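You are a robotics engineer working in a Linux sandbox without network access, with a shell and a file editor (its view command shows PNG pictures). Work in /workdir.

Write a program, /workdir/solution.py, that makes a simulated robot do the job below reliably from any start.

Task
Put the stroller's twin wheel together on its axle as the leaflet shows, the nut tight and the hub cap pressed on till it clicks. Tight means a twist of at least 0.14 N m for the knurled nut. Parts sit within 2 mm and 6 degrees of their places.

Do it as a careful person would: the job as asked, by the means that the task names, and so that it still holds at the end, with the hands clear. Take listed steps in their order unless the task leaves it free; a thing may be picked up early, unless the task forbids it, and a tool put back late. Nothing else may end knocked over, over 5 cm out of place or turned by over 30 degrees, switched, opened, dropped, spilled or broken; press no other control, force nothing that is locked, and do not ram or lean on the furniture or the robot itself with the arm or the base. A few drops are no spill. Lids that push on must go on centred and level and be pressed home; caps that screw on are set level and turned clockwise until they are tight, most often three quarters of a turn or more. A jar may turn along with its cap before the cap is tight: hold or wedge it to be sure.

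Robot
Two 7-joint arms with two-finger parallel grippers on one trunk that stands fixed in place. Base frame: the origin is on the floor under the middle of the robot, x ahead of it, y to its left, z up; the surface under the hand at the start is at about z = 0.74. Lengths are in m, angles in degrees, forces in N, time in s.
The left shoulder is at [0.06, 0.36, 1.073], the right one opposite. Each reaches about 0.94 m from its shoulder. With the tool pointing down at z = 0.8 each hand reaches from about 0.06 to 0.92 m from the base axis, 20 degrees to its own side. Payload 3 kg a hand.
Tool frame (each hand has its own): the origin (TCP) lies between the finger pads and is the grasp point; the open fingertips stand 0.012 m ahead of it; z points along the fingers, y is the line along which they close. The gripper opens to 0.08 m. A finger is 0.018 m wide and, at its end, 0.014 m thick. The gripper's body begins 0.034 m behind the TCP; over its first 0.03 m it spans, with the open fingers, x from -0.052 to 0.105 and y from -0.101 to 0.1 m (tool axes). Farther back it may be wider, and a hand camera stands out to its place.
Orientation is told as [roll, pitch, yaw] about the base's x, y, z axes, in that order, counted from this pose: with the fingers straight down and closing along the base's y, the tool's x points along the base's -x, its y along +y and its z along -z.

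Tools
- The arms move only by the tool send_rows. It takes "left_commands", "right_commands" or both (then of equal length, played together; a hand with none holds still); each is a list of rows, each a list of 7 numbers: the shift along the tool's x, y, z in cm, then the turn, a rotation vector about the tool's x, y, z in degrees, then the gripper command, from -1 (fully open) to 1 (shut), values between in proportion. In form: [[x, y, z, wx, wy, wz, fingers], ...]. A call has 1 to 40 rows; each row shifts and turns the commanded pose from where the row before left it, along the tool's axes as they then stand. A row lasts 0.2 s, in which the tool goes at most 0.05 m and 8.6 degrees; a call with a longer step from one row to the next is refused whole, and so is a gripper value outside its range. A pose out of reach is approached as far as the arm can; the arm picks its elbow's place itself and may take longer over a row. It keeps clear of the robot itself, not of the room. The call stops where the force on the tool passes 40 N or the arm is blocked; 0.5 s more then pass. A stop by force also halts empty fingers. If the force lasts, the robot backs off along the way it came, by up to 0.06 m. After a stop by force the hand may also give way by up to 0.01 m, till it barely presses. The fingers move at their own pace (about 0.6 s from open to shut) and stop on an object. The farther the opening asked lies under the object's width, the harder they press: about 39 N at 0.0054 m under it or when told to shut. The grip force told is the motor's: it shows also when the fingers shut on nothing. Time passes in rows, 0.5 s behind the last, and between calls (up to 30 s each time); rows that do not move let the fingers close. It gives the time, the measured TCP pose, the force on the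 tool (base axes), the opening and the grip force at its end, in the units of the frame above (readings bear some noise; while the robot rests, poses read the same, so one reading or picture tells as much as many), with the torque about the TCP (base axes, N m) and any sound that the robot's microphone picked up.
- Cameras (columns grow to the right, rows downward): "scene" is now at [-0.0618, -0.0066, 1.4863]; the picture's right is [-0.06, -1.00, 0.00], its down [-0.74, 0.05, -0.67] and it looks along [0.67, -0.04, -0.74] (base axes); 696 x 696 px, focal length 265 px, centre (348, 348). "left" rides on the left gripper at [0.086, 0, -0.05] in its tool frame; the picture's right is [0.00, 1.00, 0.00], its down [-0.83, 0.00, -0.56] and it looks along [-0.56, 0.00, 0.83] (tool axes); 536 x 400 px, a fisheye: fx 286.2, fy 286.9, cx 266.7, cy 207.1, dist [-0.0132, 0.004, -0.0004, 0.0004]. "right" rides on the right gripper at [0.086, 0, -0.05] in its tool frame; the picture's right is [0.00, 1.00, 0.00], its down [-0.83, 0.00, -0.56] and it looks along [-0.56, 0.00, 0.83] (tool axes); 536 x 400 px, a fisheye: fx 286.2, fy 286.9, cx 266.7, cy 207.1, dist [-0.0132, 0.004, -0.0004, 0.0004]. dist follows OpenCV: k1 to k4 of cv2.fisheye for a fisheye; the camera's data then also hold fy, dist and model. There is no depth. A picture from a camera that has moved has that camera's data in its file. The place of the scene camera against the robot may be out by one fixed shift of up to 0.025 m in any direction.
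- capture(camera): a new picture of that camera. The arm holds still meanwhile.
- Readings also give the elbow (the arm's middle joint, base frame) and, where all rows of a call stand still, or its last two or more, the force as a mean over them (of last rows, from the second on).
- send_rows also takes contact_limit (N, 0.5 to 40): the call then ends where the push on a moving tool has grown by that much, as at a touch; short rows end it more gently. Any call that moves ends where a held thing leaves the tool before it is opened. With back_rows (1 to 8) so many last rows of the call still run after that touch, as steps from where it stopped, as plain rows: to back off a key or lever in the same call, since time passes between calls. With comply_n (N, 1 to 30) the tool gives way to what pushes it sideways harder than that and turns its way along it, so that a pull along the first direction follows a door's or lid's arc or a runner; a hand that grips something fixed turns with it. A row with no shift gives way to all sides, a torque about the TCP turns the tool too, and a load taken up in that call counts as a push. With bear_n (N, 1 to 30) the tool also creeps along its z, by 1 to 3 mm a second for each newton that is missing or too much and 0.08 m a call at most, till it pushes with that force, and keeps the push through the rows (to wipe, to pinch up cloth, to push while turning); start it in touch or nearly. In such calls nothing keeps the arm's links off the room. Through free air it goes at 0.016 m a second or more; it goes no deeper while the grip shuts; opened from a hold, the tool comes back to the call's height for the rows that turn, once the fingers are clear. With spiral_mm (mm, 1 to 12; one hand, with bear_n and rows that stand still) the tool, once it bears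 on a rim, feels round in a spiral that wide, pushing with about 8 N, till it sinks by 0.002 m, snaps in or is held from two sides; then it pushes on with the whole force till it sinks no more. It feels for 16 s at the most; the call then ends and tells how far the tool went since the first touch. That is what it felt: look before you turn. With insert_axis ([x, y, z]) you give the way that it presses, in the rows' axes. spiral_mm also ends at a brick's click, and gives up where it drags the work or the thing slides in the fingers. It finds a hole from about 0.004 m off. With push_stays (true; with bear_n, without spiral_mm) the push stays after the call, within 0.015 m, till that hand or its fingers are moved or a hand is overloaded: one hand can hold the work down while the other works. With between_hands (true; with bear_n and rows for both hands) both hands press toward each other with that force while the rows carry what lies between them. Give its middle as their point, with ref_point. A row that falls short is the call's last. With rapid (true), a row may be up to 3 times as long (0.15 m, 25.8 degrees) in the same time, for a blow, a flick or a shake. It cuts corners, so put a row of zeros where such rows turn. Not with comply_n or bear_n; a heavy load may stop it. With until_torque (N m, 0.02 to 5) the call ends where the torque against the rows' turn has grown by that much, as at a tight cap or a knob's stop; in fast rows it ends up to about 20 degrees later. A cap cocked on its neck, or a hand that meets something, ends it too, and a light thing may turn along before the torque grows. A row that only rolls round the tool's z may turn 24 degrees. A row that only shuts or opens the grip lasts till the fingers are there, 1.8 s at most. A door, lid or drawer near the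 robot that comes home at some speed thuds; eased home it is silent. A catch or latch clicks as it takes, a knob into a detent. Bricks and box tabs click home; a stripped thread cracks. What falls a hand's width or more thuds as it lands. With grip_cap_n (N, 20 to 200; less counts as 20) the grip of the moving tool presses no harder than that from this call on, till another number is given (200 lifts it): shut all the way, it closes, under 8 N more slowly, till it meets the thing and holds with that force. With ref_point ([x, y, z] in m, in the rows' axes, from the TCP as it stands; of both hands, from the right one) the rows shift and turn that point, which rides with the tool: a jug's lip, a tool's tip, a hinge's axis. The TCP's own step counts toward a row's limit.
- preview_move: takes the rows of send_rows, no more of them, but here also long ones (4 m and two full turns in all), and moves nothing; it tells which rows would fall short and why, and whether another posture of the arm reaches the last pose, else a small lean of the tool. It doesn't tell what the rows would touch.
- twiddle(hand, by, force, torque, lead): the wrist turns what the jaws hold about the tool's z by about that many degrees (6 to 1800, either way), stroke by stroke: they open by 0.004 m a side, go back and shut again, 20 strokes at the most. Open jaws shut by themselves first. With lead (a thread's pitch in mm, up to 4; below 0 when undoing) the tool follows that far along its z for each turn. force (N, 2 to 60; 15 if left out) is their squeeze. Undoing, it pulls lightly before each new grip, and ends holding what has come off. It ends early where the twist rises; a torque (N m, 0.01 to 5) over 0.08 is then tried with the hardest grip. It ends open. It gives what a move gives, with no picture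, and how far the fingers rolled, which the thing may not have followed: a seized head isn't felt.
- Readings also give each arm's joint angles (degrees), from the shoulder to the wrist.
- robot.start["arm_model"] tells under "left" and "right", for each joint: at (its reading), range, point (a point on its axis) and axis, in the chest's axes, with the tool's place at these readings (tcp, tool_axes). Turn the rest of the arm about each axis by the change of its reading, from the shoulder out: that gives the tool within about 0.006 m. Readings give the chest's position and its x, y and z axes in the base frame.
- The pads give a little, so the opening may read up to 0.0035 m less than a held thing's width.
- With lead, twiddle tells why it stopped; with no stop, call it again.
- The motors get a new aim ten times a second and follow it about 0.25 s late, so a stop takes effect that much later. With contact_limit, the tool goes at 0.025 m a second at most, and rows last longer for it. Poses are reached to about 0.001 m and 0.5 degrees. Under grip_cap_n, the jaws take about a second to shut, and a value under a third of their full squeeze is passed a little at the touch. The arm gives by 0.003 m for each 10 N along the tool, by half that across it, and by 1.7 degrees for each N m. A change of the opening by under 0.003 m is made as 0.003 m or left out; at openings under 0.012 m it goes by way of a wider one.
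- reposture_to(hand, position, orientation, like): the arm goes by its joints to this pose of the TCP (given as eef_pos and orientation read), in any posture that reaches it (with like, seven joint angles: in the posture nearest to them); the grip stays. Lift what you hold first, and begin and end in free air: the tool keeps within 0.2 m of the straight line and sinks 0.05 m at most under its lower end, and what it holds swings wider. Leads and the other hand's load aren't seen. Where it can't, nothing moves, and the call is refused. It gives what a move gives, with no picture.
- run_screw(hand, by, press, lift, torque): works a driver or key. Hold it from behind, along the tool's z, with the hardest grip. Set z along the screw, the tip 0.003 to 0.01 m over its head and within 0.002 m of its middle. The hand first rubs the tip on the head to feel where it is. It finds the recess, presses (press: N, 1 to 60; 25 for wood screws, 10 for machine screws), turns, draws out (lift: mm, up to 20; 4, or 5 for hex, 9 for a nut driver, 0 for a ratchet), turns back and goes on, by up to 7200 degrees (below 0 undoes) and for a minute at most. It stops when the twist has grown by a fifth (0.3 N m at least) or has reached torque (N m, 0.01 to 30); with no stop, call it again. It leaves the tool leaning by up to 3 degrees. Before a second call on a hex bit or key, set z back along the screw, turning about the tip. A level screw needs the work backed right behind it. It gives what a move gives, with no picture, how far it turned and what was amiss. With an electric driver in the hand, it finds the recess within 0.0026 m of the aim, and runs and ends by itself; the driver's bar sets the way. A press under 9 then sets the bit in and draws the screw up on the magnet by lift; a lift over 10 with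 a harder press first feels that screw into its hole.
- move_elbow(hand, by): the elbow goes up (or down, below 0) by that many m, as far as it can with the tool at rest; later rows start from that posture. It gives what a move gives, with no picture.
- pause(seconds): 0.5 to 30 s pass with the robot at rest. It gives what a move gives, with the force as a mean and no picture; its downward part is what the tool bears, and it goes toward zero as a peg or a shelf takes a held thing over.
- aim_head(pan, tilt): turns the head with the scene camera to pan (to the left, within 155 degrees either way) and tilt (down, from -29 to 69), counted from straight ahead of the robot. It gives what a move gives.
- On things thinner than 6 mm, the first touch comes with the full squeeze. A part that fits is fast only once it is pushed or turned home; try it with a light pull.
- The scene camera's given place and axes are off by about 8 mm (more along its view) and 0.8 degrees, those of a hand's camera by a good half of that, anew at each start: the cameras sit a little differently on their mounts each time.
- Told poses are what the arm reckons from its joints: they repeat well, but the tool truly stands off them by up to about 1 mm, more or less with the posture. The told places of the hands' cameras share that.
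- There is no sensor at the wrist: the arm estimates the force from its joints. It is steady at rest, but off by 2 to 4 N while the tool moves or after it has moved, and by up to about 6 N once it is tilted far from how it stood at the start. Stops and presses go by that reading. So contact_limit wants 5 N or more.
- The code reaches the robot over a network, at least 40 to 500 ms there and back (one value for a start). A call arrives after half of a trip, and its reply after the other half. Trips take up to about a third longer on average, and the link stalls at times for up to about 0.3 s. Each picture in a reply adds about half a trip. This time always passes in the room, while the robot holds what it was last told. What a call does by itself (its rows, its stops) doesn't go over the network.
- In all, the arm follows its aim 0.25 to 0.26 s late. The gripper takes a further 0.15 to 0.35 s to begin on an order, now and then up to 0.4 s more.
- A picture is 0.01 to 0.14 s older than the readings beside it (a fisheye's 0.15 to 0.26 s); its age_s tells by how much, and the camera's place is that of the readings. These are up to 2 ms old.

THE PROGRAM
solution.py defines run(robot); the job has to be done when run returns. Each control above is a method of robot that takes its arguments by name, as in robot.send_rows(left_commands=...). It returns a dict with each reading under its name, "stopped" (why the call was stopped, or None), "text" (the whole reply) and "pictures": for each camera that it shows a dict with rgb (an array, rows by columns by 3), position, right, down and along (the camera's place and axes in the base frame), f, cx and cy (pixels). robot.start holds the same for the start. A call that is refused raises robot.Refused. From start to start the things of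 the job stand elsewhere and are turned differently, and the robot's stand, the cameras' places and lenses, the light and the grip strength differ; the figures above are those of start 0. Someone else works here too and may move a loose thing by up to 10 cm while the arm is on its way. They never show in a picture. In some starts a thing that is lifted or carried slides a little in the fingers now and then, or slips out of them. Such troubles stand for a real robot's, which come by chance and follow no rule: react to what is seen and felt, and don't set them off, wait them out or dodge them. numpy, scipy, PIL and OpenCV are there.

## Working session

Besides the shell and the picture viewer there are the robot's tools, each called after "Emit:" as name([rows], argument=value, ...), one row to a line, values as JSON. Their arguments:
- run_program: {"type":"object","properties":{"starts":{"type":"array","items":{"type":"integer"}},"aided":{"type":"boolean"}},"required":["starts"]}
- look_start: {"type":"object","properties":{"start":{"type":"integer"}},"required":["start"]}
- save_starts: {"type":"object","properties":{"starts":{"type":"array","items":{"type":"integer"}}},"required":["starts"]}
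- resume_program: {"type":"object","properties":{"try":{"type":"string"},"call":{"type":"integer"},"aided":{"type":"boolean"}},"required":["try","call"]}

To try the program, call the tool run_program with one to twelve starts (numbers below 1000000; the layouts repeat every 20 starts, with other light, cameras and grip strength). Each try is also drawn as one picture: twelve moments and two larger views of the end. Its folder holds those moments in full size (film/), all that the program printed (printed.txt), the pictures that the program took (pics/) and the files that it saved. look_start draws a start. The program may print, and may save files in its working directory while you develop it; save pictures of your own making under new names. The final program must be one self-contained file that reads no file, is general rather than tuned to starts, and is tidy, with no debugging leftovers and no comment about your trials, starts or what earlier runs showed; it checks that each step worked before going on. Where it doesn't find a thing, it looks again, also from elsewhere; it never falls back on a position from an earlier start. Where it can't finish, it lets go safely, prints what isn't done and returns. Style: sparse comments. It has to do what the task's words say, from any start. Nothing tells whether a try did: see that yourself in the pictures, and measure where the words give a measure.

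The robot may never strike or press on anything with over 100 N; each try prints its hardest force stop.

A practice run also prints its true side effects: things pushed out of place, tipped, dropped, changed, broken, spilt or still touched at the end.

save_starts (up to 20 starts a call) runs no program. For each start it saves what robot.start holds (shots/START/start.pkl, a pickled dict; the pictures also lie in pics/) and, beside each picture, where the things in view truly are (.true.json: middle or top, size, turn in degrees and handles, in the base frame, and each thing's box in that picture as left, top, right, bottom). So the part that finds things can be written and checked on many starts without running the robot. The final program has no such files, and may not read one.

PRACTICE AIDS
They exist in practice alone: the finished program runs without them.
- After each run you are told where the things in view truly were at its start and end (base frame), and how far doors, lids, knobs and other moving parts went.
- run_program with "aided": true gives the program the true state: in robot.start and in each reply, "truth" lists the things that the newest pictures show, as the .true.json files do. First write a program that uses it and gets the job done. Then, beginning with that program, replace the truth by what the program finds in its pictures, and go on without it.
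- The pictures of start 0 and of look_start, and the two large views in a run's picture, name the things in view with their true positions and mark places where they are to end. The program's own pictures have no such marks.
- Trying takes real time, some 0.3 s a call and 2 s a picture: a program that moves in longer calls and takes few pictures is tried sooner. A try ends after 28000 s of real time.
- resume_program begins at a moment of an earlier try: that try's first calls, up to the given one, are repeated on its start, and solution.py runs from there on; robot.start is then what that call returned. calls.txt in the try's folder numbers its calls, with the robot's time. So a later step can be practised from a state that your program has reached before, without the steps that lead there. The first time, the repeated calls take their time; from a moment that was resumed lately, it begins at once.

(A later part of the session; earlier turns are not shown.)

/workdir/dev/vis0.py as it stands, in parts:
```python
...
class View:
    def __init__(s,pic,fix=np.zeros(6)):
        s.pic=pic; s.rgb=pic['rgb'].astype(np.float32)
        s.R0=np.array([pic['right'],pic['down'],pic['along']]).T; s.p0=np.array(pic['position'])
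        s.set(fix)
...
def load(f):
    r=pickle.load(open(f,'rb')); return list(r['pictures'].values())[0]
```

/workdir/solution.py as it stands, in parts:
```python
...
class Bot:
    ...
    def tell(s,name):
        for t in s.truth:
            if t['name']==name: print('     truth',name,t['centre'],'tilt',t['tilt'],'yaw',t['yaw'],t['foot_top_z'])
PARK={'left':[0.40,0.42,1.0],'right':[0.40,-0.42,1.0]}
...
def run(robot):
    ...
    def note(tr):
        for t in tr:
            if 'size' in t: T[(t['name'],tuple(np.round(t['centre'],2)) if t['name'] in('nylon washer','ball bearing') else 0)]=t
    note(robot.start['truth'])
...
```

View /workdir/dev/a.png

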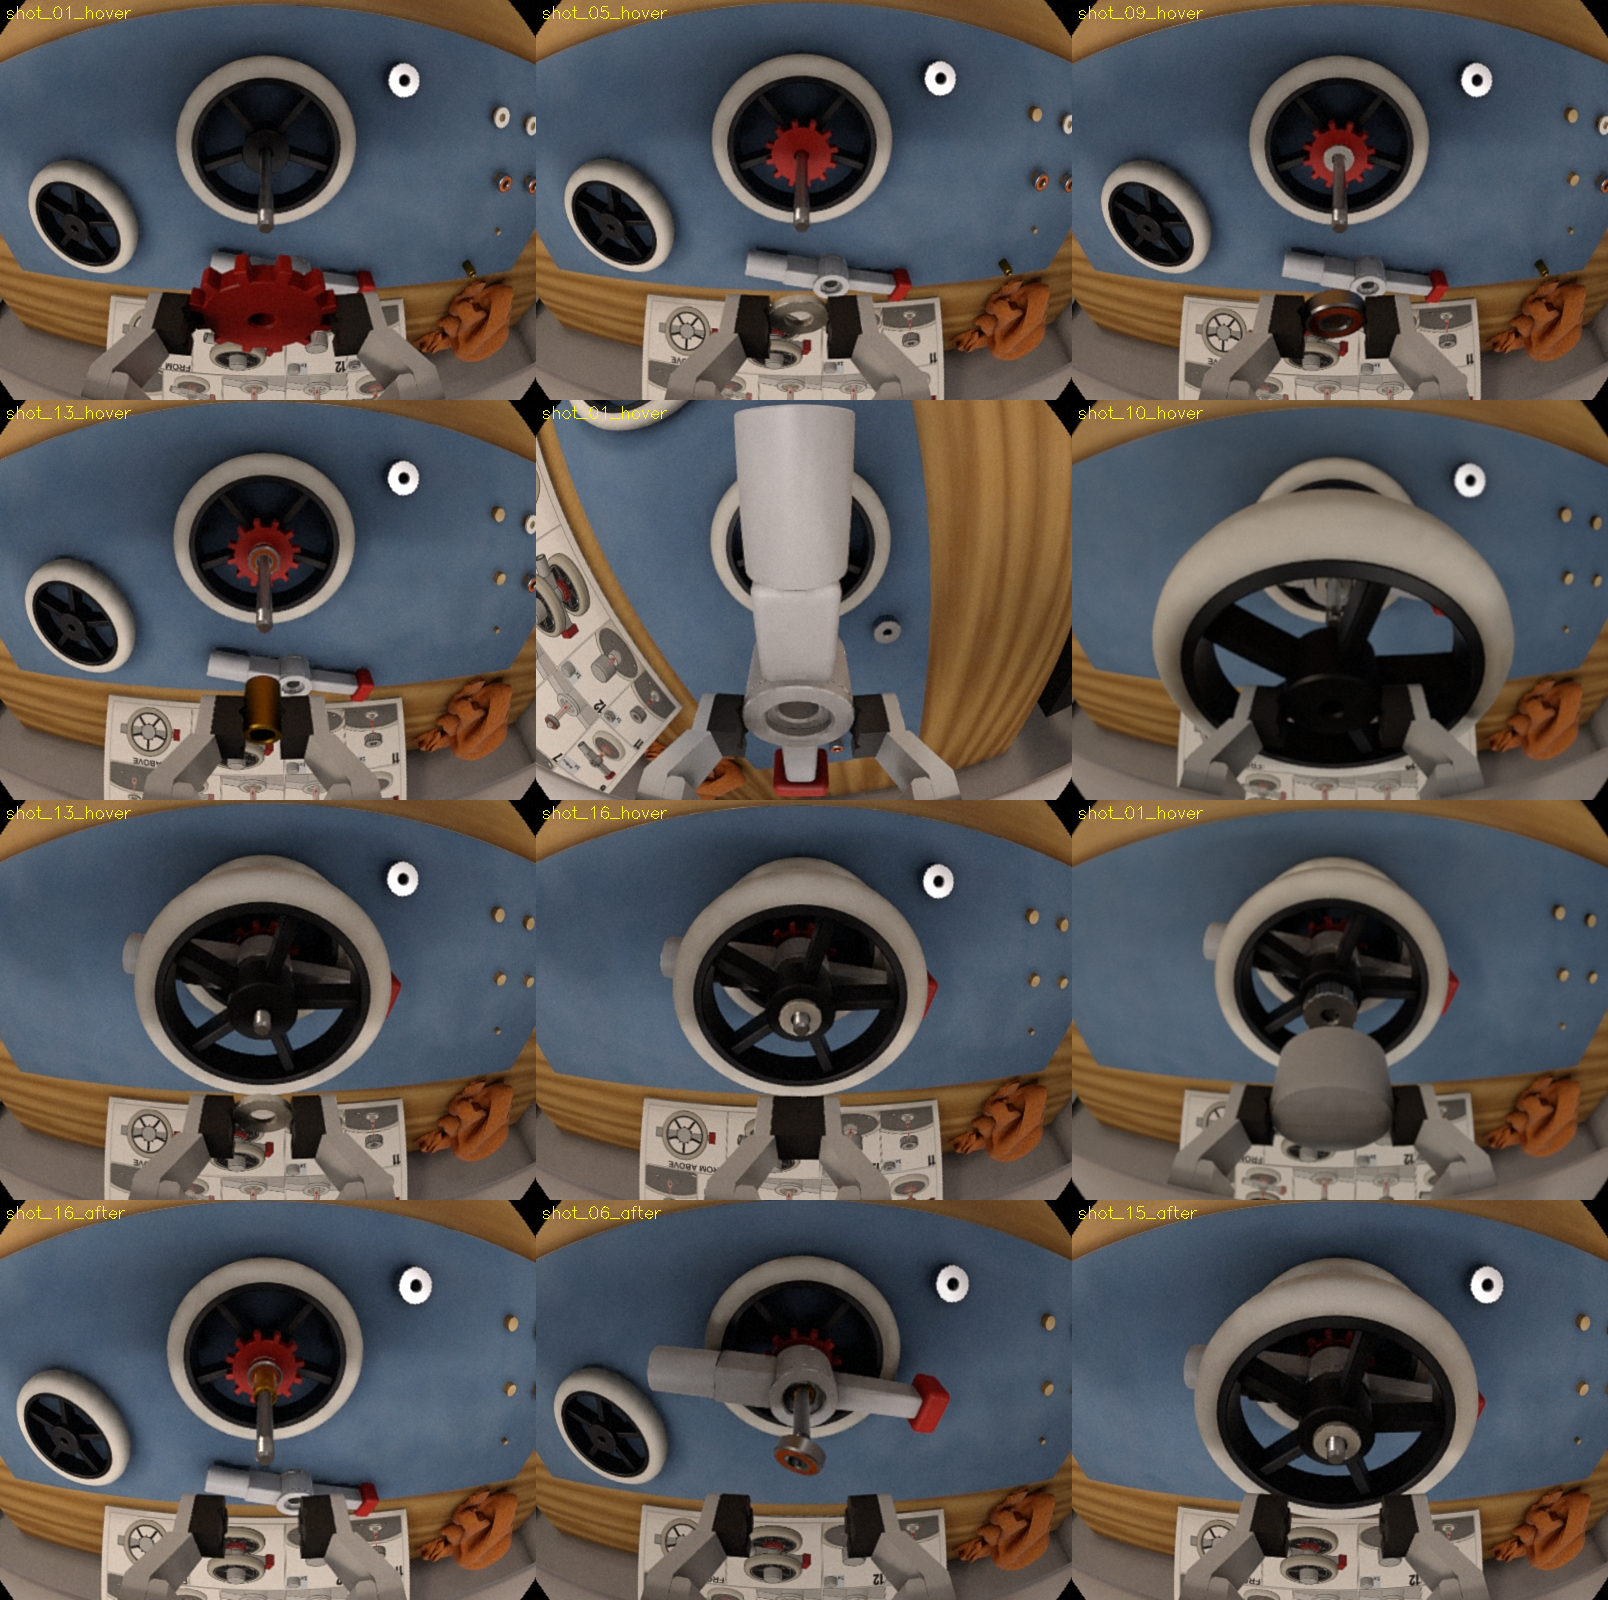

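```bash
cd /workdir && mkdir -p src && cat > src/10_vision.py <<'E'
"""Puts the stroller's twin wheel together on its axle, in the order of the leaflet."""
from dataclasses import dataclass, field, replace

import cv2
import numpy as np
from scipy.spatial.transform import Rotation

MM = 0.001
TABLE = 0.74
BOARD = 0.75
STAND = 0.758
UP = np.array([0.0, 0.0, 1.0])
TOOL_DOWN = np.diag([-1.0, 1.0, -1.0])
FINGERTIP = 12 * MM
SIDE = {"left": 1, "right": -1}


def unit(v):
    return v / (np.linalg.norm(v, axis=-1, keepdims=True) + 1e-12)


def turn(rotvec):
    return Rotation.from_rotvec(rotvec).as_matrix()


def yaw_turn(degrees):
    return turn(np.radians(degrees) * UP)


def swing(a, b):
    """Rotation vector of the shortest turn from direction a to direction b."""
    normal = np.cross(a, b)
    return unit(normal) * np.arctan2(np.linalg.norm(normal), a @ b)


def angle(a, b):
    return np.degrees(np.linalg.norm(swing(a, b)))


def apart(a, b):
    return np.linalg.norm((np.asarray(a)[..., :2] - np.asarray(b)[..., :2]), axis=-1)


@dataclass
class Pose:
    p: np.ndarray
    R: np.ndarray = field(default_factory=lambda: np.eye(3))

    def __matmul__(self, other):
        return Pose(self.place(other.p), self.R @ other.R)

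    def inverse(self):
        return Pose(-self.p @ self.R, self.R.T)

    def place(self, points):
        return points @ self.R.T + self.p

    def local(self, points):
        return (points - self.p) @ self.R

    def moved(self, step):
        return Pose(self.p + step[:3], turn(step[3:]) @ self.R)

    def shifted(self, shift):
        return Pose(self.p + shift, self.R)

    def step_from(self, other):
        return np.r_[self.p - other.p, Rotation.from_matrix(self.R @ other.R.T).as_rotvec()]

    @property
    def axis(self):
        return self.R[:, 2]

    @property
    def tilt(self):
        return angle(self.axis, UP)


# ---------------------------------------------------------------- pictures

class View:
    """A fisheye picture of a hand camera, with the pose of the tool that took it."""

    def __init__(self, picture, tool, opening, mount_fix):
        self.picture, self.tool, self.opening = picture, tool, opening
        self.rgb = np.asarray(picture["rgb"], np.float32)
        axes = np.array([picture["right"], picture["down"], picture["along"]]).T
        self.told = Pose(np.array(picture["position"], float), Rotation.from_matrix(axes).as_matrix())
        self.remount(mount_fix)

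    def remount(self, fix):
        self.camera = self.told @ Pose(fix[:3], turn(fix[3:]))

    def project(self, points):
        pic = self.picture
        q = self.camera.local(points)
        r = np.hypot(q[..., 0], q[..., 1]) + 1e-12
        t = np.arctan2(r, q[..., 2])
        scale = t * np.polyval([*pic["dist"][::-1], 1.0], t * t) / r
        return np.stack([pic["f"] * scale * q[..., 0] + pic["cx"],
                         pic["fy"] * scale * q[..., 1] + pic["cy"]], -1)

    def sample(self, uv, image=None):
        uv = uv.astype(np.float32)
        return cv2.remap(self.rgb if image is None else image, uv[..., 0], uv[..., 1],
                         cv2.INTER_CUBIC, borderMode=cv2.BORDER_REPLICATE)

    def sees(self, points, margin=1 * MM):
        """Which points lie in the picture and are not hidden by the gripper."""
        uv = self.project(points)
        rows, cols = self.rgb.shape[:2]
        seen = (np.abs(uv - [cols / 2, rows / 2]) < [cols / 2 - 3, rows / 2 - 3]).all(-1)
        seen &= np.hypot(uv[..., 0] - self.picture["cx"], uv[..., 1] - self.picture["cy"]) < 295
        eye = self.tool.local(self.camera.p)
        ray = self.tool.local(points) - eye
        seen &= ray[..., 2] > -0.40 * ray[..., 0]
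        inward = 1 / np.where(np.abs(ray) < 1e-9, 1e-9, ray)
        half = self.opening / 2
        for side in (1, -1):
            for out0, out1, z0, z1 in ((0, 15, -10, 12), (9, 30, -34, -4)):
                low = np.array([-9 * MM - margin, side * (half + out0 * MM - margin), z0 * MM - margin])
                high = np.array([9 * MM + margin, side * (half + out1 * MM + margin), z1 * MM + margin])
                a, b = (low - eye) * inward, (high - eye) * inward
                enter, leave = np.minimum(a, b).max(-1), np.maximum(a, b).min(-1)
                seen &= (enter > leave) | (enter > 1) | (leave < 0)
        return seen


# ---------------------------------------------------------------- part models

ANY = (0.0, 0.0, 0.0)
BRIGHTER = (0.58, 0.58, 0.58)
DARKER = (-0.58, -0.58, -0.58)
REDDER = (0.82, -0.41, -0.41)
LESS_RED = (-0.82, 0.41, 0.41)


@dataclass
class Circle:
    """A circular edge (mm from the middle of the top face); tint is the colour change outward."""
    radius: float
    z: float = 0.0
    tint: tuple = ANY
    face: int = 1
    wall: bool = False
    count: int = 48
    teeth: tuple = None

    def points(self, eye):
        phi = (np.arange(self.count) + 0.5) * 2 * np.pi / self.count
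        if self.teeth:
            phi = np.radians(np.arange(0, 360, 30)[:, None] + self.teeth).ravel()
        out = np.stack([np.cos(phi), np.sin(phi), 0 * phi], -1)
        at = (self.radius * out + self.z * UP) * MM
        sight = unit(eye - at)
        shown = self.face * sight[:, 2] > 0.12
        if self.wall:
            shown |= (sight * out).sum(-1) > 0.2
        return at[shown], np.cross(UP, out)[shown], out[shown]


@dataclass
class Wall:
    """The two outlines of a cylinder between two heights."""
    radius: float
    top: float
    bottom: float
    tint: tuple = ANY
    count: int = 8

    def points(self, eye):
        radius, away = self.radius * MM, np.hypot(eye[0], eye[1])
        if away < 1.2 * radius or away < 0.25 * np.linalg.norm(eye):
            return (np.zeros((0, 3)),) * 3
        phi = np.arctan2(eye[1], eye[0]) + np.repeat([1, -1], self.count) * np.arccos(radius / away)
        out = np.stack([np.cos(phi), np.sin(phi), 0 * phi], -1)
        z = np.tile(np.linspace(self.top, self.bottom, self.count), 2)
        return radius * out + z[:, None] * MM * UP, np.tile(UP, (len(z), 1)), out


@dataclass
class Line:
    """A straight edge."""
    start: tuple
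    end: tuple
    out: tuple
    tint: tuple = ANY
    count: int = 8

    def points(self, eye):
        at = np.linspace(self.start, self.end, self.count) * MM
        return at, np.tile(unit(at[-1] - at[0]), (self.count, 1)), np.tile(np.array(self.out, float), (self.count, 1))


def cylinder(radius, height, tint=ANY):
    return [Circle(radius, 0, tint, wall=True), Circle(radius, -height, face=-1, wall=True),
            Wall(radius, -0.15 * height, -0.85 * height, count=max(2, int(height / 3)))]


# ---------------------------------------------------------------- fitting models to edges

class Trace:
    """The edges of a model that a view should show, and where it shows them."""

    def __init__(self, edges, pose, view):
        eye = pose.local(view.camera.p)
        parts = [e.points(eye) for e in edges]
        at, along, out = (np.concatenate([p[i] for p in parts]) for i in range(3))
        edge = np.concatenate([np.full(len(p[0]), i) for i, p in enumerate(parts)])
        seen = view.sees(pose.place(at))
        self.view, self.at, self.edge = view, at[seen], edge[seen]
        self.tint = np.array([e.tint for e in edges])[self.edge]
        self.uv, ahead, outside = (view.project(pose.place(self.at + 1e-4 * d))
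                                   for d in (0, along[seen], out[seen]))
        normal = unit(ahead - self.uv)[:, ::-1] * [1, -1]
        self.normal = normal * np.where((normal * (outside - self.uv)).sum(-1) < 0, -1, 1)[:, None]

    def strength(self, change, level):
        tint = self.tint[:, None, :]
        size = np.where(tint.any(-1), (change * tint).sum(-1), np.linalg.norm(change, axis=-1))
        return size, size / (level + 25)

    def measure(self, reach):
        """Finds the edge along each normal; found holds the weights of the points."""
        self.target, self.found = self.uv, np.zeros(len(self.uv))
        if not len(self.uv):
            return self
        steps = np.arange(-np.ceil(reach) - 1.5, np.ceil(reach) + 1.6, 0.5)
        line = self.uv[:, None] + steps[:, None] * self.normal[:, None]
        across = self.normal[:, None, ::-1] * [1, -1]
        colour = sum(self.view.sample(line + k * across) for k in (-1, 0, 1)) / 3
        size, contrast = self.strength(colour[:, 4:] - colour[:, :-4], colour[:, 2:-2].mean(-1))
        steps = steps[3:-3]
        before, here, after = size[:, :-2], size[:, 1:-1], size[:, 2:]
        merit = np.sqrt(contrast[:, 1:-1].clip(0, 0.8)) * np.exp(-0.5 * (steps / reach) ** 2)
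        merit *= (here >= before) & (here > after)
        pick = np.arange(len(merit)), merit.argmax(1)
        shift = 0.25 * (before[pick] - after[pick]) / np.minimum(before[pick] - 2 * here[pick] + after[pick], -1e-6)
        self.target = self.uv + (steps[pick[1]] + shift.clip(-0.3, 0.3))[:, None] * self.normal
        self.found = (merit[pick] > 0) * ((contrast[:, 1:-1][pick] - 0.05) / 0.15).clip(0, 1)
        return self

    def misses(self, pose):
        return ((self.view.project(pose.place(self.at)) - self.target) * self.normal).sum(-1)

    def weights(self, pose, limit):
        return self.found * (1 - (self.misses(pose) / limit) ** 2).clip(0) ** 2


def gauss_newton(residuals, x, steps=1):
    for _ in range(steps):
        r = residuals(x)
        jacobian = np.stack([(residuals(x + d) - r) / 1e-6 for d in 1e-6 * np.eye(len(x))], -1)
        x = x - np.linalg.lstsq(jacobian, r, rcond=None)[0]
    return x


def leeway(x, y, z, roll, pitch, yaw):
    """Spread of a pose, from mm and degrees."""
    return np.r_[np.array([x, y, z]) * MM, np.radians([roll, pitch, yaw])]


def fit(edges, views, pose, spread, expected=None, reaches=(3, 2, 1.5, 1.2)):
    """Draws a pose onto the edges in the views. Returns it and the share of edges found."""
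    expected = expected or pose
    for reach in reaches:
        traces = [Trace(edges, pose, v).measure(reach) for v in views]
        for limit in (2.0 * reach, 1.0 * reach):
            roots = [np.sqrt(t.weights(pose, limit)) / EDGE_NOISE for t in traces]

            def residuals(step):
                tried = pose.moved(step)
                return np.concatenate([w * t.misses(tried) for w, t in zip(roots, traces)]
                                      + [tried.step_from(expected) / spread])

            pose = pose.moved(gauss_newton(residuals, np.zeros(6)))
    agree = np.concatenate([t.weights(pose, 1.5) for t in traces])
    return pose, agree.sum() / max(len(agree), 24)


EDGE_NOISE = 1.0
E
cat > dev/data.py <<'E'
import pickle,glob,numpy as np,cv2,sys
def load_src(*extra):
    ns={'__name__':'core'}
    import types
    m=types.ModuleType('core'); sys.modules['core']=m
    src=''.join(open(f).read()+'\n\n' for f in sorted(glob.glob('/workdir/src/[0-9]*.py')))
    open('/workdir/dev/_core.py','w').write(src)
    exec(compile(src,'/workdir/dev/_core.py','exec'),m.__dict__)
    return m
def sets():
    for f in sorted(glob.glob('/workdir/runs/013_*/data.pkl')):
        yield int(f.split('start')[1].split('/')[0]),pickle.load(open(f,'rb'))
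def overlay(C,edges,pose,view,half=60,size=360,reach=1.5):
    t=C.Trace(edges,pose,view).measure(reach)
    c=t.uv.mean(0) if len(t.uv) else view.project(pose.p); k=size/(2*half)
    M=np.array([[k,0,size/2-k*c[0]],[0,k,size/2-k*c[1]]])
    im=cv2.warpAffine(view.picture['rgb'][:,:,::-1].copy(),M,(size,size),flags=cv2.INTER_CUBIC)
    g=min(2.5,200/max(np.percentile(im,99),1)); im=(im*max(g,1.0)).clip(0,255).astype(np.uint8)
    w=t.weights(pose,1.5) if len(t.uv) else []
    for uv,ww in zip(t.uv,w):
        p=M@np.r_[uv,1]; cv2.circle(im,(int(p[0]*16),int(p[1]*16)),16,(0,255,0) if ww>0.4 else (255,0,255),-1,cv2.LINE_AA,4)
    return im
def sheet(ims,cols,out='/workdir/dev/a.png'):
    ims=list(ims)
    while len(ims)%cols: ims.append(ims[0]*0)
    cv2.imwrite(out,np.vstack([np.hstack(ims[i:i+cols]) for i in range(0,len(ims),cols)]))
def label(im,s):
    cv2.putText(im,s,(3,14),0,0.45,(0,255,255),1); return im
E
cat > dev/t_cal.py <<'E'
import sys; sys.path.insert(0,'/workdir/dev')
from data import *
C=load_src(); np.set_printoptions(precision=2,suppress=True,linewidth=200)
from scipy.optimize import least_squares
out={}
for n,d in sets():
    A=[t for t in d['views'][4]['truth'] if t['name']=='axle wheel'][0]
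    for h in ('right','left'):
        V=[C.View(v['pic'],C.Pose(*v['pose']),0.08,np.zeros(6)) for v in d['views'] if v['tag']=='cal' and v['hand']==h]
        top=np.array([*A['centre'][:2],0.776])
        if A['tilt']: top+=[0.003,0,0]
        x=np.zeros(6+5+2); 
        def model(x): return [C.Circle(54.5+x[11]*1000,-2,C.BRIGHTER,count=120)]
        def pose(x): return C.Pose(top+x[6:9],C.turn([x[9],x[10],0]))
        for reach in (14,10,6,4,2,1.5,1.5):
            for v in V: v.remount(x[:6])
            T=[C.Trace(model(x),pose(x),v).measure(reach) for v in V]
            x0=x.copy()
            W=[np.sqrt(t.weights(pose(x),reach*1.5)) for t in T]
            def res(x):
                for v in V: v.remount(x[:6])
                r=[]
                for t,w in zip(T,W):
                    at=t.at*[(54.5+x[11]*1e3)/(54.5+x0[11]*1e3)]*1; at[:,2]=t.at[:,2]
                    uv=t.view.project(pose(x).place(at)); c=np.array([t.view.picture['cx'],t.view.picture['cy']])
                    uv=c+(uv-c)*(1+x[12])
                    r.append(w*((uv-t.target)*t.normal).sum(-1))
                return np.concatenate(r+[x[:3]/0.005,x[3:6]/0.015,[x[8]/0.0001,x[11]/(0.002 if reach<5 else 1e-5),x[12]/(float(sys.argv[1]) if reach<3 else 1e-6)]])
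            x=C.gauss_newton(res,x,2)
        r=res(x)[:-9]
        per=[]
        for v in V:
            p,q=C.fit(model(x),[v],pose(x),C.leeway(5,5,.01,.01,.01,.01),reaches=(1.5,1.5)); per.append((p.p-pose(x).p)[:2]*1e3)
        out[n,h]=x[:6]
        print(n,h[0],'mount',x[:3]*1e3,np.degrees(x[3:6]),'xy',x[6:8]*1e3,'tilt',np.degrees(x[9:11]),A['tilt'],'r %.2f f %.4f rms %.2f'%(54.5+x[11]*1e3,x[12],r.std()),'per',np.abs(per).max(1))
pickle.dump(out,open('/workdir/dev/mounts.pkl','wb'))
E
time python3 dev/t_cal.py 1e-6
```

```text
101 r mount [ 0.81 -1.38 -4.49] [-0.16 -0.3   0.54] xy [0.71 0.74] tilt [-0.04 -0.07] 0 r 55.96 f -0.0000 rms 0.15 per [0.1  0.16 0.05 0.18 0.06 0.04 0.07]
101 l mount [-3.09 -3.47  3.15] [-1.35  0.76 -0.12] xy [-0.49  0.54] tilt [-0.08 -0.97] 0 r 54.67 f 0.0000 rms 0.43 per [0.04 0.13 0.08 0.3  0.18 0.38 0.02]
102 r mount [-3.08 -4.04  3.65] [-0.83  0.3   0.17] xy [-0.01 -0.2 ] tilt [-1.29  0.29] 0 r 53.61 f 0.0000 rms 0.49 per [0.2  0.28 0.21 0.18 1.11 2.32 0.14]
102 l mount [-1.44  5.13  3.52] [ 0.03  0.12 -0.08] xy [-0.09 -0.68] tilt [-0.16  0.17] 0 r 55.93 f -0.0000 rms 0.17 per [0.05 0.13 0.11 0.14 0.1  0.09 0.08]
103 r mount [5.05 3.67 1.21] [ 0.98 -1.36 -0.44] xy [-1.07  0.82] tilt [-3.21 -1.99] 0 r 55.09 f -0.0000 rms 0.51 per [0.39 0.15 0.46 0.42 0.45 0.31 0.46]
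103 l mount [-2.7  -0.65 -2.1 ] [-0.09  0.5  -0.27] xy [-0.69  0.18] tilt [0.24 0.12] 0 r 56.05 f -0.0000 rms 0.16 per [0.18 0.1  0.06 0.1  0.1  0.05 0.21]
108 r mount [-5.91 -0.94 -6.  ] [-0.61  0.42 -0.37] xy [ 0.24 -0.7 ] tilt [-0.44 -2.16] 6 r 55.94 f -0.0000 rms 0.51 per [0.38 0.3  0.3  0.4  0.43 0.26 0.14]
108 l mount [-1.13  3.24  1.69] [-0.15 -0.08 -0.67] xy [ 0.21 -0.31] tilt [-2.47 -4.81] 6 r 54.74 f -0.0000 rms 0.56 per [0.47 0.6  0.29 0.15 0.43 0.43 0.4 ]
109 r mount [ 3.53  6.3  -0.78] [ 1.36 -0.34 -0.17] xy [-1.04  1.05] tilt [ 0.92 -2.76] 0 r 53.60 f 0.0000 rms 0.51 per [0.4  0.66 0.23 0.22 0.07 0.84 0.2 ]
109 l mount [ 1.19 -1.04 -7.19] [-0.07 -0.19  0.3 ] xy [-0.05  0.08] tilt [-1.08  3.68] 0 r 55.86 f -0.0000 rms 0.51 per [0.33 0.25 0.16 0.44 0.18 0.48 0.14]
113 r mount [ 0.35 -4.84 -2.05] [-1.08  0.25  0.13] xy [0.6  0.71] tilt [ 0.04 -0.08] 0 r 55.96 f -0.0000 rms 0.16 per [0.16 0.09 0.07 0.12 0.09 0.03 0.13]
113 l mount [-1.6  -0.92 -1.23] [ 0.13  0.15 -0.04] xy [-0.85 -0.27] tilt [ 1.98 -2.78] 0 r 54.37 f -0.0000 rms 0.51 per [0.39 0.12 0.02 0.64 0.25 0.67 0.15]
114 r mount [ 1.13 -1.77 -4.5 ] [ 0.41  0.21 -0.09] xy [-1.24  0.32] tilt [-2.13  3.41] 0 r 55.03 f -0.0000 rms 0.50 per [0.09 0.02 0.1  0.09 0.18 0.93 0.06]
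114 l mount [-1.3   0.41  6.31] [-0.34  0.18 -0.02] xy [-1.24 -0.3 ] tilt [-0.1   0.33] 0 r 55.94 f -0.0000 rms 0.18 per [0.14 0.1  0.06 0.24 0.15 0.15 0.23]
115 r mount [ 2.62  0.53 -1.35] [-0.24  0.53  0.41] xy [ 0.82 -0.02] tilt [ 1.33 -3.71] 8 r 55.67 f -0.0000 rms 0.49 per [0.11 0.37 0.02 0.42 0.18 0.2  0.32]
115 l mount [ 0.15 -1.13  7.61] [ 0.64  0.23 -0.1 ] xy [2.29 1.56] tilt [-1.6  -7.22] 8 r 54.03 f -0.0000 rms 0.53 per [0.67 0.62 0.36 0.09 0.39 0.56 0.23]
119 r mount [-6.2  -0.82 -6.19] [-0.22 -0.25 -0.11] xy [-1.1  -0.19] tilt [-2.01 -2.18] 0 r 54.51 f -0.0000 rms 0.52 per [0.27 0.45 0.65 0.34 0.39 0.26 0.11]
119 l mount [ 1.04 -0.29 -5.52] [-0.73  0.43 -0.1 ] xy [ 0.07 -0.28] tilt [0.05 0.02] 0 r 56.04 f -0.0000 rms 0.13 per [0.17 0.05 0.09 0.09 0.06 0.04 0.09]
real	0m3.707s
user	0m6.959s
sys	0m0.136s
```

```bash
cd /workdir && python3 - <<'E'
s=open('src/10_vision.py').read()
s=s.replace("colour[:, 2:-2].mean(-1))","colour.mean((1, 2))[:, None])").replace("clip(0, 0.8))","clip(0, 1.5))")
open('src/10_vision.py','w').write(s)
E
sed -i 's/54\.5/56.0/g' dev/t_cal.py; export OMP_NUM_THREADS=1; python3 dev/t_cal.py 0.01 | cut -c1-150; python3 dev/t_cal.py 1e-6
```

```text
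101 r mount [ 0.79 -1.59 -3.9 ] [-0.21 -0.3   0.54] xy [0.7  0.74] tilt [-0.03 -0.09] 0 r 55.95 f -0.0024 rms 0.15 per [0.19 0.13 0.06 0.37 0.21 0.21 
101 l mount [ 0.03 -0.51 13.86] [-0.01 -0.12 -0.24] xy [-0.27  0.34] tilt [0.08 0.06] 0 r 56.05 f 0.0010 rms 0.13 per [0.13 0.1  0.01 0.02 0.12 0.16 0
102 r mount [-2.56 -3.16 11.12] [-0.21  0.2   0.15] xy [-0.08 -0.38] tilt [-0.14 -0.13] 0 r 55.99 f 0.0003 rms 0.16 per [0.06 0.18 0.1  0.07 0.08 0.05
102 l mount [-1.53  4.7   4.63] [-0.07  0.15 -0.08] xy [-0.1  -0.67] tilt [-0.19  0.12] 0 r 55.92 f -0.0050 rms 0.16 per [0.18 0.35 0.21 0.69 0.37 0.4
103 r mount [-1.95 -1.73  4.91] [-0.18 -0.06 -0.55] xy [-0.73 -0.17] tilt [0.   0.08] 0 r 56.09 f -0.0011 rms 0.16 per [0.1  0.2  0.08 0.29 0.13 0.06 
103 l mount [-2.72 -0.87 -1.47] [-0.14  0.5  -0.27] xy [-0.7   0.18] tilt [0.24 0.1 ] 0 r 56.03 f -0.0026 rms 0.15 per [0.28 0.2  0.09 0.37 0.22 0.24 
108 r mount [-4.88 -2.31 -2.9 ] [-0.59  0.08 -0.45] xy [ 0.32 -0.96] tilt [-0.16 -6.46] 6 r 56.03 f -0.0031 rms 0.14 per [0.26 0.12 0.15 0.33 0.26 0.3
108 l mount [-2.58  1.    4.23] [-0.31 -0.03 -0.61] xy [ 0.87 -0.62] tilt [-0.05 -6.39] 6 r 56.02 f -0.0038 rms 0.20 per [0.18 0.59 0.02 0.45 0.37 0.3
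109 r mount [ 4.59  1.82 -1.96] [ 0.36  0.01 -0.11] xy [-0.64  1.32] tilt [0.25 0.04] 0 r 55.94 f -0.0011 rms 0.15 per [0.13 0.18 0.13 0.24 0.12 0.05 
109 l mount [ 0.7  -1.83 -5.1 ] [0.06 0.03 0.29] xy [0.04 0.42] tilt [ 0.18 -0.12] 0 r 55.99 f -0.0028 rms 0.19 per [0.33 0.14 0.31 0.24 0.25 0.31 0.0
113 r mount [ 0.31 -5.19 -1.01] [-1.17  0.27  0.14] xy [0.59 0.71] tilt [ 0.05 -0.1 ] 0 r 55.94 f -0.0042 rms 0.15 per [0.24 0.26 0.13 0.38 0.41 0.49 
113 l mount [-0.86 -1.6  -3.87] [ 0.13 -0.09 -0.18] xy [-1.24 -0.28] tilt [-0.01 -0.03] 0 r 56.20 f -0.0059 rms 0.14 per [0.37 0.28 0.3  0.51 0.49 0.6
114 r mount [ 0.58 -3.07 -3.34] [ 0.53  0.38 -0.13] xy [-0.91  0.51] tilt [-0.15 -0.03] 0 r 55.95 f -0.0009 rms 0.14 per [0.14 0.08 0.07 0.13 0.04 0.1
114 l mount [-1.32  0.34  6.48] [-0.36  0.18 -0.02] xy [-1.24 -0.3 ] tilt [-0.11  0.32] 0 r 55.94 f -0.0007 rms 0.18 per [0.17 0.13 0.03 0.33 0.1  0.0
115 r mount [ 3.88 -1.41  3.16] [-0.27  0.22  0.24] xy [ 0.82 -0.29] tilt [-0.12 -7.82] 8 r 55.89 f -0.0068 rms 0.14 per [0.31 0.33 0.29 0.79 0.57 0.7
115 l mount [-0.42 -2.64  8.34] [ 0.44  0.26 -0.13] xy [4.14 0.54] tilt [ 0.07 -8.06] 8 r 56.10 f -0.0029 rms 0.13 per [0.06 0.16 0.12 0.27 0.27 0.3  
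119 r mount [-8.32 -1.65 -3.67] [-0.13 -0.3   0.05] xy [-0.72 -0.57] tilt [0.14 0.02] 0 r 56.05 f -0.0034 rms 0.17 per [0.03 0.31 0.24 0.36 0.25 0.36 
119 l mount [ 1.04 -0.34 -5.4 ] [-0.74  0.43 -0.1 ] xy [ 0.07 -0.28] tilt [0.05 0.01] 0 r 56.04 f -0.0005 rms 0.13 per [0.19 0.03 0.11 0.1  0.06 0.04 
101 r mount [ 0.81 -1.38 -4.49] [-0.16 -0.3   0.54] xy [0.71 0.74] tilt [-0.04 -0.07] 0 r 55.96 f -0.0000 rms 0.15 per [0.1  0.16 0.05 0.18 0.06 0.05 0.07]
101 l mount [ 0.02 -0.6  14.09] [-0.04 -0.12 -0.24] xy [-0.27  0.34] tilt [0.07 0.06] 0 r 56.05 f 0.0000 rms 0.13 per [0.09 0.06 0.03 0.09 0.05 0.05 0.07]
102 r mount [-2.56 -3.18 11.19] [-0.21  0.2   0.15] xy [-0.08 -0.38] tilt [-0.14 -0.13] 0 r 55.99 f 0.0000 rms 0.16 per [0.07 0.17 0.11 0.05 0.06 0.07 0.07]
102 l mount [-1.44  5.13  3.51] [ 0.03  0.12 -0.08] xy [-0.09 -0.68] tilt [-0.16  0.17] 0 r 55.93 f -0.0000 rms 0.17 per [0.05 0.13 0.11 0.14 0.1  0.09 0.08]
103 r mount [-1.95 -1.63  4.64] [-0.16 -0.06 -0.55] xy [-0.73 -0.17] tilt [0.   0.09] 0 r 56.09 f -0.0000 rms 0.16 per [0.06 0.15 0.1  0.17 0.12 0.09 0.1 ]
103 l mount [-2.7  -0.65 -2.11] [-0.09  0.5  -0.27] xy [-0.69  0.18] tilt [0.24 0.12] 0 r 56.05 f -0.0000 rms 0.16 per [0.18 0.1  0.06 0.1  0.1  0.05 0.21]
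108 r mount [-4.88 -2.05 -3.68] [-0.53  0.08 -0.45] xy [ 0.33 -0.96] tilt [-0.17 -6.43] 6 r 56.05 f -0.0000 rms 0.15 per [0.13 0.03 0.03 0.08 0.06 0.02 0.14]
108 l mount [-2.54  1.3   3.3 ] [-0.24 -0.04 -0.62] xy [ 0.89 -0.64] tilt [-0.01 -6.36] 6 r 56.04 f -0.0000 rms 0.22 per [0.11 0.41 0.17 0.08 0.12 0.03 0.15]
109 r mount [ 4.6   1.91 -2.22] [ 0.39  0.01 -0.11] xy [-0.63  1.32] tilt [0.25 0.04] 0 r 55.94 f -0.0000 rms 0.15 per [0.08 0.22 0.09 0.13 0.08 0.07 0.06]
109 l mount [ 0.72 -1.6  -5.81] [0.11 0.03 0.29] xy [0.04 0.42] tilt [ 0.18 -0.1 ] 0 r 56.01 f -0.0000 rms 0.20 per [0.22 0.25 0.2  0.07 0.06 0.02 0.09]
113 r mount [ 0.35 -4.84 -2.05] [-1.08  0.25  0.13] xy [0.6  0.71] tilt [ 0.04 -0.08] 0 r 55.96 f -0.0000 rms 0.16 per [0.16 0.09 0.07 0.12 0.09 0.03 0.13]
113 l mount [-0.8  -1.08 -5.32] [ 0.25 -0.1  -0.19] xy [-1.23 -0.28] tilt [0.01 0.  ] 0 r 56.24 f -0.0000 rms 0.16 per [0.14 0.06 0.1  0.1  0.07 0.06 0.17]
114 r mount [ 0.58 -3.   -3.58] [ 0.54  0.38 -0.13] xy [-0.91  0.51] tilt [-0.15 -0.02] 0 r 55.96 f -0.0000 rms 0.14 per [0.1  0.04 0.04 0.13 0.11 0.12 0.07]
114 l mount [-1.3   0.41  6.31] [-0.34  0.18 -0.02] xy [-1.24 -0.3 ] tilt [-0.11  0.33] 0 r 55.94 f -0.0000 rms 0.18 per [0.14 0.1  0.06 0.25 0.15 0.15 0.23]
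115 r mount [ 3.99 -0.78  1.53] [-0.12  0.19  0.23] xy [ 0.85 -0.28] tilt [-0.14 -7.77] 8 r 55.93 f -0.0000 rms 0.16 per [0.06 0.1  0.03 0.1  0.09 0.06 0.09]
115 l mount [-0.38 -2.4   7.66] [ 0.5   0.25 -0.13] xy [4.16 0.54] tilt [ 0.08 -8.03] 8 r 56.11 f -0.0000 rms 0.14 per [0.11 0.05 0.01 0.06 0.07 0.02 0.11]
119 r mount [-8.29 -1.37 -4.53] [-0.07 -0.31  0.04] xy [-0.71 -0.58] tilt [0.14 0.03] 0 r 56.07 f -0.0000 rms 0.17 per [0.18 0.14 0.15 0.14 0.03 0.03 0.11]
119 l mount [ 1.04 -0.3  -5.53] [-0.73  0.43 -0.1 ] xy [ 0.07 -0.28] tilt [0.05 0.02] 0 r 56.04 f -0.0000 rms 0.13 per [0.17 0.05 0.09 0.09 0.05 0.04 0.09]
```

```bash
cd /workdir
cat > dev/t_geo.py <<'E'
import sys; sys.path.insert(0,'/workdir/dev')
from data import *
C=load_src(); np.set_printoptions(precision=2,suppress=True,linewidth=200)
M=pickle.load(open('dev/mounts.pkl','rb'))
K=C.Circle
cand={'nylon washer':[K(10.5,0,C.DARKER),K(4.5,0,C.BRIGHTER)],
'ball bearing':[K(9.5,0,(-.7,0,.7)),K(6,0,(.7,0,-.7)),K(11,-.5)],
'spacer sleeve':[K(7,-.5,(-.7,-.5,.5)),K(4.5,-.5,C.BRIGHTER)],
'knurled nut':[K(13.7,0),K(4.3,0,C.BRIGHTER)],
'hub cap':[K(22,0),K(22,-29,face=-1,wall=True)],
'brake ring':[K(4.3,0,C.BRIGHTER),K(22,0,C.LESS_RED),K(26,0,C.LESS_RED)],
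'leg bracket':[K(19,0),K(11.25,0,C.BRIGHTER),K(8,-5)],
'loose wheel':[K(56,-2,C.BRIGHTER),K(17,0,C.DARKER),K(4.3,0,C.BRIGHTER)]}
for name,cs in cand.items():
  res={i:[] for i in range(len(cs))}
  for n,d in sets():
    if n in(108,115): continue
    for v0 in d['views']:
      if v0['tag']!=name: continue
      ts=[t for t in v0['truth'] if t['name']==name]
      if not ts: continue
      t=min(ts,key=lambda t:np.hypot(*(np.array(t['centre'])-v0['pose'][0])[:2]))
      if t['tilt']: continue
      h=v0['hand']; top=np.array([*t['centre'][:2],t['foot_top_z'][1]])
      V=[C.View(v['pic'],C.Pose(*v['pose']),0.08,M[n,h]) for v in d['views'] if v['hand']==h and any(u['name']==name and u['centre']==t['centre'] for u in v['truth'])]
      V=[v for v in V if np.linalg.norm(v.camera.p-top)<0.27 and v.sees(top[None])[0]]
      if len(V)<2: continue
      p0,_=C.fit(cs,V,C.Pose(top),C.leeway(2,2,.01,.01,.01,.01))
      for i,c in enumerate(cs):
        x=np.zeros(4)
        for reach in (2,1.5,1.2,1.2):
            cc=C.replace(c,radius=c.radius+x[3]*1e3); P=p0.shifted(x[:3]); T=[C.Trace([cc],P,v).measure(reach) for v in V]; W=[np.sqrt(t_.weights(P,reach*1.5)) for t_ in T]
            def r(x):
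                k=(c.radius+x[3]*1e3)/cc.radius
                return np.concatenate([w*((t_.view.project(p0.shifted(x[:3]).place(t_.at*[k,k,1]))-t_.target)*t_.normal).sum(-1) for t_,w in zip(T,W)]+[x/0.003])
            x=C.gauss_newton(r,x)
        res[i].append([c.radius+x[3]*1e3,c.z+x[2]*1e3,np.hypot(*x[:2])*1e3,len(V)])
  for i,c in enumerate(cs):
    a=np.array(res[i]); print(name,c.radius,c.z,'n',len(a),'r',a[:,0].mean().round(2),a[:,0].std().round(2),'z',a[:,1].mean().round(2),a[:,1].std().round(2),a[:,1])
E
python3 dev/t_geo.py
```

```text
nylon washer 10.5 0 n 7 r 10.52 0.05 z -0.65 0.31 [-0.52 -0.82 -0.36 -1.27 -0.34 -0.45 -0.77]
nylon washer 4.5 0 n 7 r 4.48 0.06 z -0.96 0.35 [-0.88 -1.01 -0.65 -1.45 -0.43 -1.42 -0.88]
ball bearing 9.5 0 n 7 r 9.34 0.03 z -0.2 0.14 [-0.02 -0.25 -0.39 -0.37  0.01 -0.16 -0.2 ]
ball bearing 6 0 n 7 r 5.94 0.06 z -0.16 0.16 [ 0.02 -0.23 -0.27 -0.4   0.07 -0.23 -0.08]
ball bearing 11 -0.5 n 7 r 10.97 0.12 z -1.31 0.26 [-1.05 -1.67 -1.35 -1.57 -0.87 -1.33 -1.36]
spacer sleeve 7 -0.5 n 5 r 6.65 0.1 z -0.8 0.4 [-0.73 -0.73 -1.3  -0.13 -1.09]
spacer sleeve 4.5 -0.5 n 5 r 4.23 0.13 z -0.65 0.5 [-0.66 -0.44 -1.31  0.16 -0.99]
knurled nut 13.7 0 n 4 r 13.55 0.08 z -0.85 0.14 [-0.65 -1.02 -0.78 -0.94]
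knurled nut 4.3 0 n 4 r 4.46 0.13 z -1.3 0.4 [-0.72 -1.58 -1.74 -1.15]
hub cap 22 0 n 1 r 21.07 0.0 z -2.42 0.0 [-2.42]
hub cap 22 -29 n 1 r 22.24 0.0 z -29.37 0.0 [-29.37]
brake ring 4.3 0 n 3 r 4.54 0.29 z -1.0 0.08 [-0.89 -1.06 -1.05]
brake ring 22 0 n 3 r 21.1 0.03 z -0.96 0.19 [-0.73 -0.95 -1.2 ]
brake ring 26 0 n 3 r 25.89 0.05 z -1.25 0.17 [-1.2  -1.07 -1.47]
leg bracket 19 0 n 6 r 18.9 0.11 z -0.19 0.46 [-0.26 -0.02 -1.17  0.15  0.12  0.03]
leg bracket 11.25 0 n 6 r 11.15 0.11 z -0.8 0.37 [-0.6  -0.58 -1.62 -0.75 -0.62 -0.62]
leg bracket 8 -5 n 6 r 7.91 0.21 z -5.59 1.86 [-8.05 -6.88 -5.49 -4.99 -6.07 -2.06]
loose wheel 56 -2 n 1 r 56.28 0.0 z -2.29 0.0 [-2.29]
loose wheel 17 0 n 1 r 17.63 0.0 z -0.88 0.0 [-0.88]
loose wheel 4.3 0 n 1 r 4.39 0.0 z -1.26 0.0 [-1.26]
```

```bash
cd /workdir && sed -i 's/,-2,C.BRIGHTER/,-1.2,C.BRIGHTER/' dev/t_cal.py && python3 dev/t_cal.py 1e-6 >/dev/null; cat > dev/t_col.py <<'E'
import sys; sys.path.insert(0,'/workdir/dev')
from data import *
C=load_src(); np.set_printoptions(precision=2,suppress=True,linewidth=200)
M=pickle.load(open('dev/mounts.pkl','rb'))
S={}
def feat(c):
    l=np.log(c.clip(0)+8); return np.stack([(l[...,0]-l[...,2])/2,l[...,0]+l[...,2]-2*l[...,1],l.mean(-1)],-1)
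ph=np.linspace(0,2*np.pi,24,endpoint=False); O=np.stack([np.cos(ph),np.sin(ph),0*ph],-1)
for n,d in sets():
    B=[t for t in d['truth'] if t['name']=='blue work board'][0]['centre']
    ref={}
    for v in d['views']:
        V=C.View(v['pic'],C.Pose(*v['pose']),0.08,M[n,v['hand']])
        def add(k,P,ref0=None):
            s=V.sees(P)
            if s.mean()<0.3: return
            f=np.median(feat(V.sample(V.project(P[s])[None])[0]),0)
            if k=='board': ref.setdefault(v['hand'],f); ref['l']=f[2]
            S.setdefault(k,[]).append(np.r_[f,f[:2]-ref[v['hand']][:2],f[2]-ref['l']])
        g=np.stack(np.meshgrid(np.linspace(-.14,.14,15),np.linspace(-.39,.39,30)),-1).reshape(-1,2)
        P=np.c_[g+B[:2],np.full(len(g),.75)]; P=P[V.sees(P)]
        if len(P)<20: continue
        add('board',P)
        P=np.c_[g*[.5,1]+B[:2]-[.24,0],np.full(len(g),.74)]; P=P[V.sees(P)]
        if len(P)>30: add('wood',P)
        for t in v['truth']:
            if 'size' not in t: continue
            top=np.array([*t['centre'][:2],t['foot_top_z'][1]])
            if np.linalg.norm(top-V.camera.p)>0.36: continue
            if t['name']=='spacer sleeve': add('sp_side'+('L' if t['tilt'] else ''),np.array(t['centre'])+O*0.002)
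            if t['tilt']: continue
            for nm,k,r,z in (('nylon washer','washer',7.5,0),('ball bearing','seal',7.7,0),('spacer sleeve','sp_top',5.5,0),('knurled nut','nut',9,0),('knurled nut','nuthole',1.5,0),('hub cap','cap',12,0),('brake ring','ring',13,0),('leg bracket','boss',15,0),('loose wheel','tyre',62,-1),('loose wheel','rim',53.5,-1)):
                if t['name']==nm: add(k,top+(O*r+[0,0,z])*1e-3)
        add('cloth',np.array([B[0]+.27,B[1]+.38,.78])+O*0.025)
for k,a in S.items():
    a=np.array(a); q=np.percentile(a,[2,50,98],0)
    print('%-9s %3d'%(k,len(a)),' | '.join('%5.2f %5.2f %5.2f'%tuple(q[:,i]) for i in range(6)))
E
python3 dev/t_col.py
```

```text
board     234 -0.25 -0.18 -0.12 | -0.03  0.01  0.04 |  4.38  4.64  4.84 | -0.02 -0.00  0.01 | -0.01  0.00  0.01 |  0.00  0.00  0.00
wood      164  0.28  0.36  0.46 | -0.24 -0.16 -0.10 |  4.33  4.63  4.89 |  0.48  0.54  0.61 | -0.22 -0.17 -0.11 | -0.20 -0.05  0.16
tyre       87  0.01  0.05  0.11 | -0.03 -0.00  0.03 |  5.02  5.32  5.43 |  0.21  0.23  0.25 | -0.03 -0.01  0.00 |  0.50  0.65  0.82
rim        88 -0.08  0.03  0.11 |  0.01  0.06  0.12 |  3.41  3.75  4.11 |  0.15  0.19  0.24 |  0.01  0.05  0.09 | -1.17 -0.90 -0.55
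cloth      66  0.56  0.74  0.90 | -0.17 -0.11  0.05 |  3.47  4.06  4.62 |  0.77  0.92  1.04 | -0.17 -0.12  0.07 | -1.05 -0.59 -0.07
ring       81  0.38  0.60  0.76 |  0.70  1.02  1.20 |  3.97  4.36  4.72 |  0.56  0.77  0.91 |  0.68  1.01  1.19 | -0.62 -0.29  0.04
washer    196 -0.03  0.03  0.09 | -0.03  0.00  0.03 |  4.99  5.22  5.48 |  0.18  0.22  0.25 | -0.02 -0.01  0.01 |  0.40  0.63  0.78
seal      101  0.12  0.43  0.95 | -0.14  0.13  0.22 |  3.76  4.51  4.87 |  0.35  0.62  1.12 | -0.13  0.11  0.21 | -0.76 -0.06  0.15
sp_side    57  0.44  0.60  0.72 | -1.05 -0.94 -0.53 |  2.97  3.47  4.57 |  0.64  0.79  0.91 | -1.06 -0.96 -0.54 | -1.47 -1.16 -0.17
sp_top     51  0.21  0.48  0.78 | -0.85 -0.47 -0.15 |  3.37  4.23  5.15 |  0.38  0.70  0.98 | -0.86 -0.49 -0.17 | -1.22 -0.40  0.45
nut        88 -0.05 -0.00  0.07 | -0.00  0.04  0.07 |  4.50  5.08  5.57 |  0.16  0.19  0.24 | -0.02  0.02  0.04 | -0.10  0.44  0.98
nuthole    86 -0.31 -0.13  0.46 | -0.00  0.11  0.30 |  2.25  3.02  4.61 | -0.12  0.06  0.61 | -0.02  0.09  0.29 | -2.33 -1.65 -0.07
boss      102 -0.03  0.01  0.05 |  0.00  0.03  0.06 |  4.72  5.25  5.40 |  0.16  0.18  0.23 |  0.01  0.02  0.04 |  0.25  0.62  0.78
cap        23 -0.04  0.02  0.09 | -0.01  0.03  0.05 |  4.89  5.27  5.38 |  0.19  0.19  0.23 |  0.01  0.02  0.04 |  0.34  0.54  0.62
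sp_sideL    3  0.53  0.92  0.95 | -0.98 -0.94 -0.53 |  3.44  3.64  4.13 |  0.68  1.07  1.10 | -0.97 -0.93 -0.51 | -0.85 -0.80 -0.26
```

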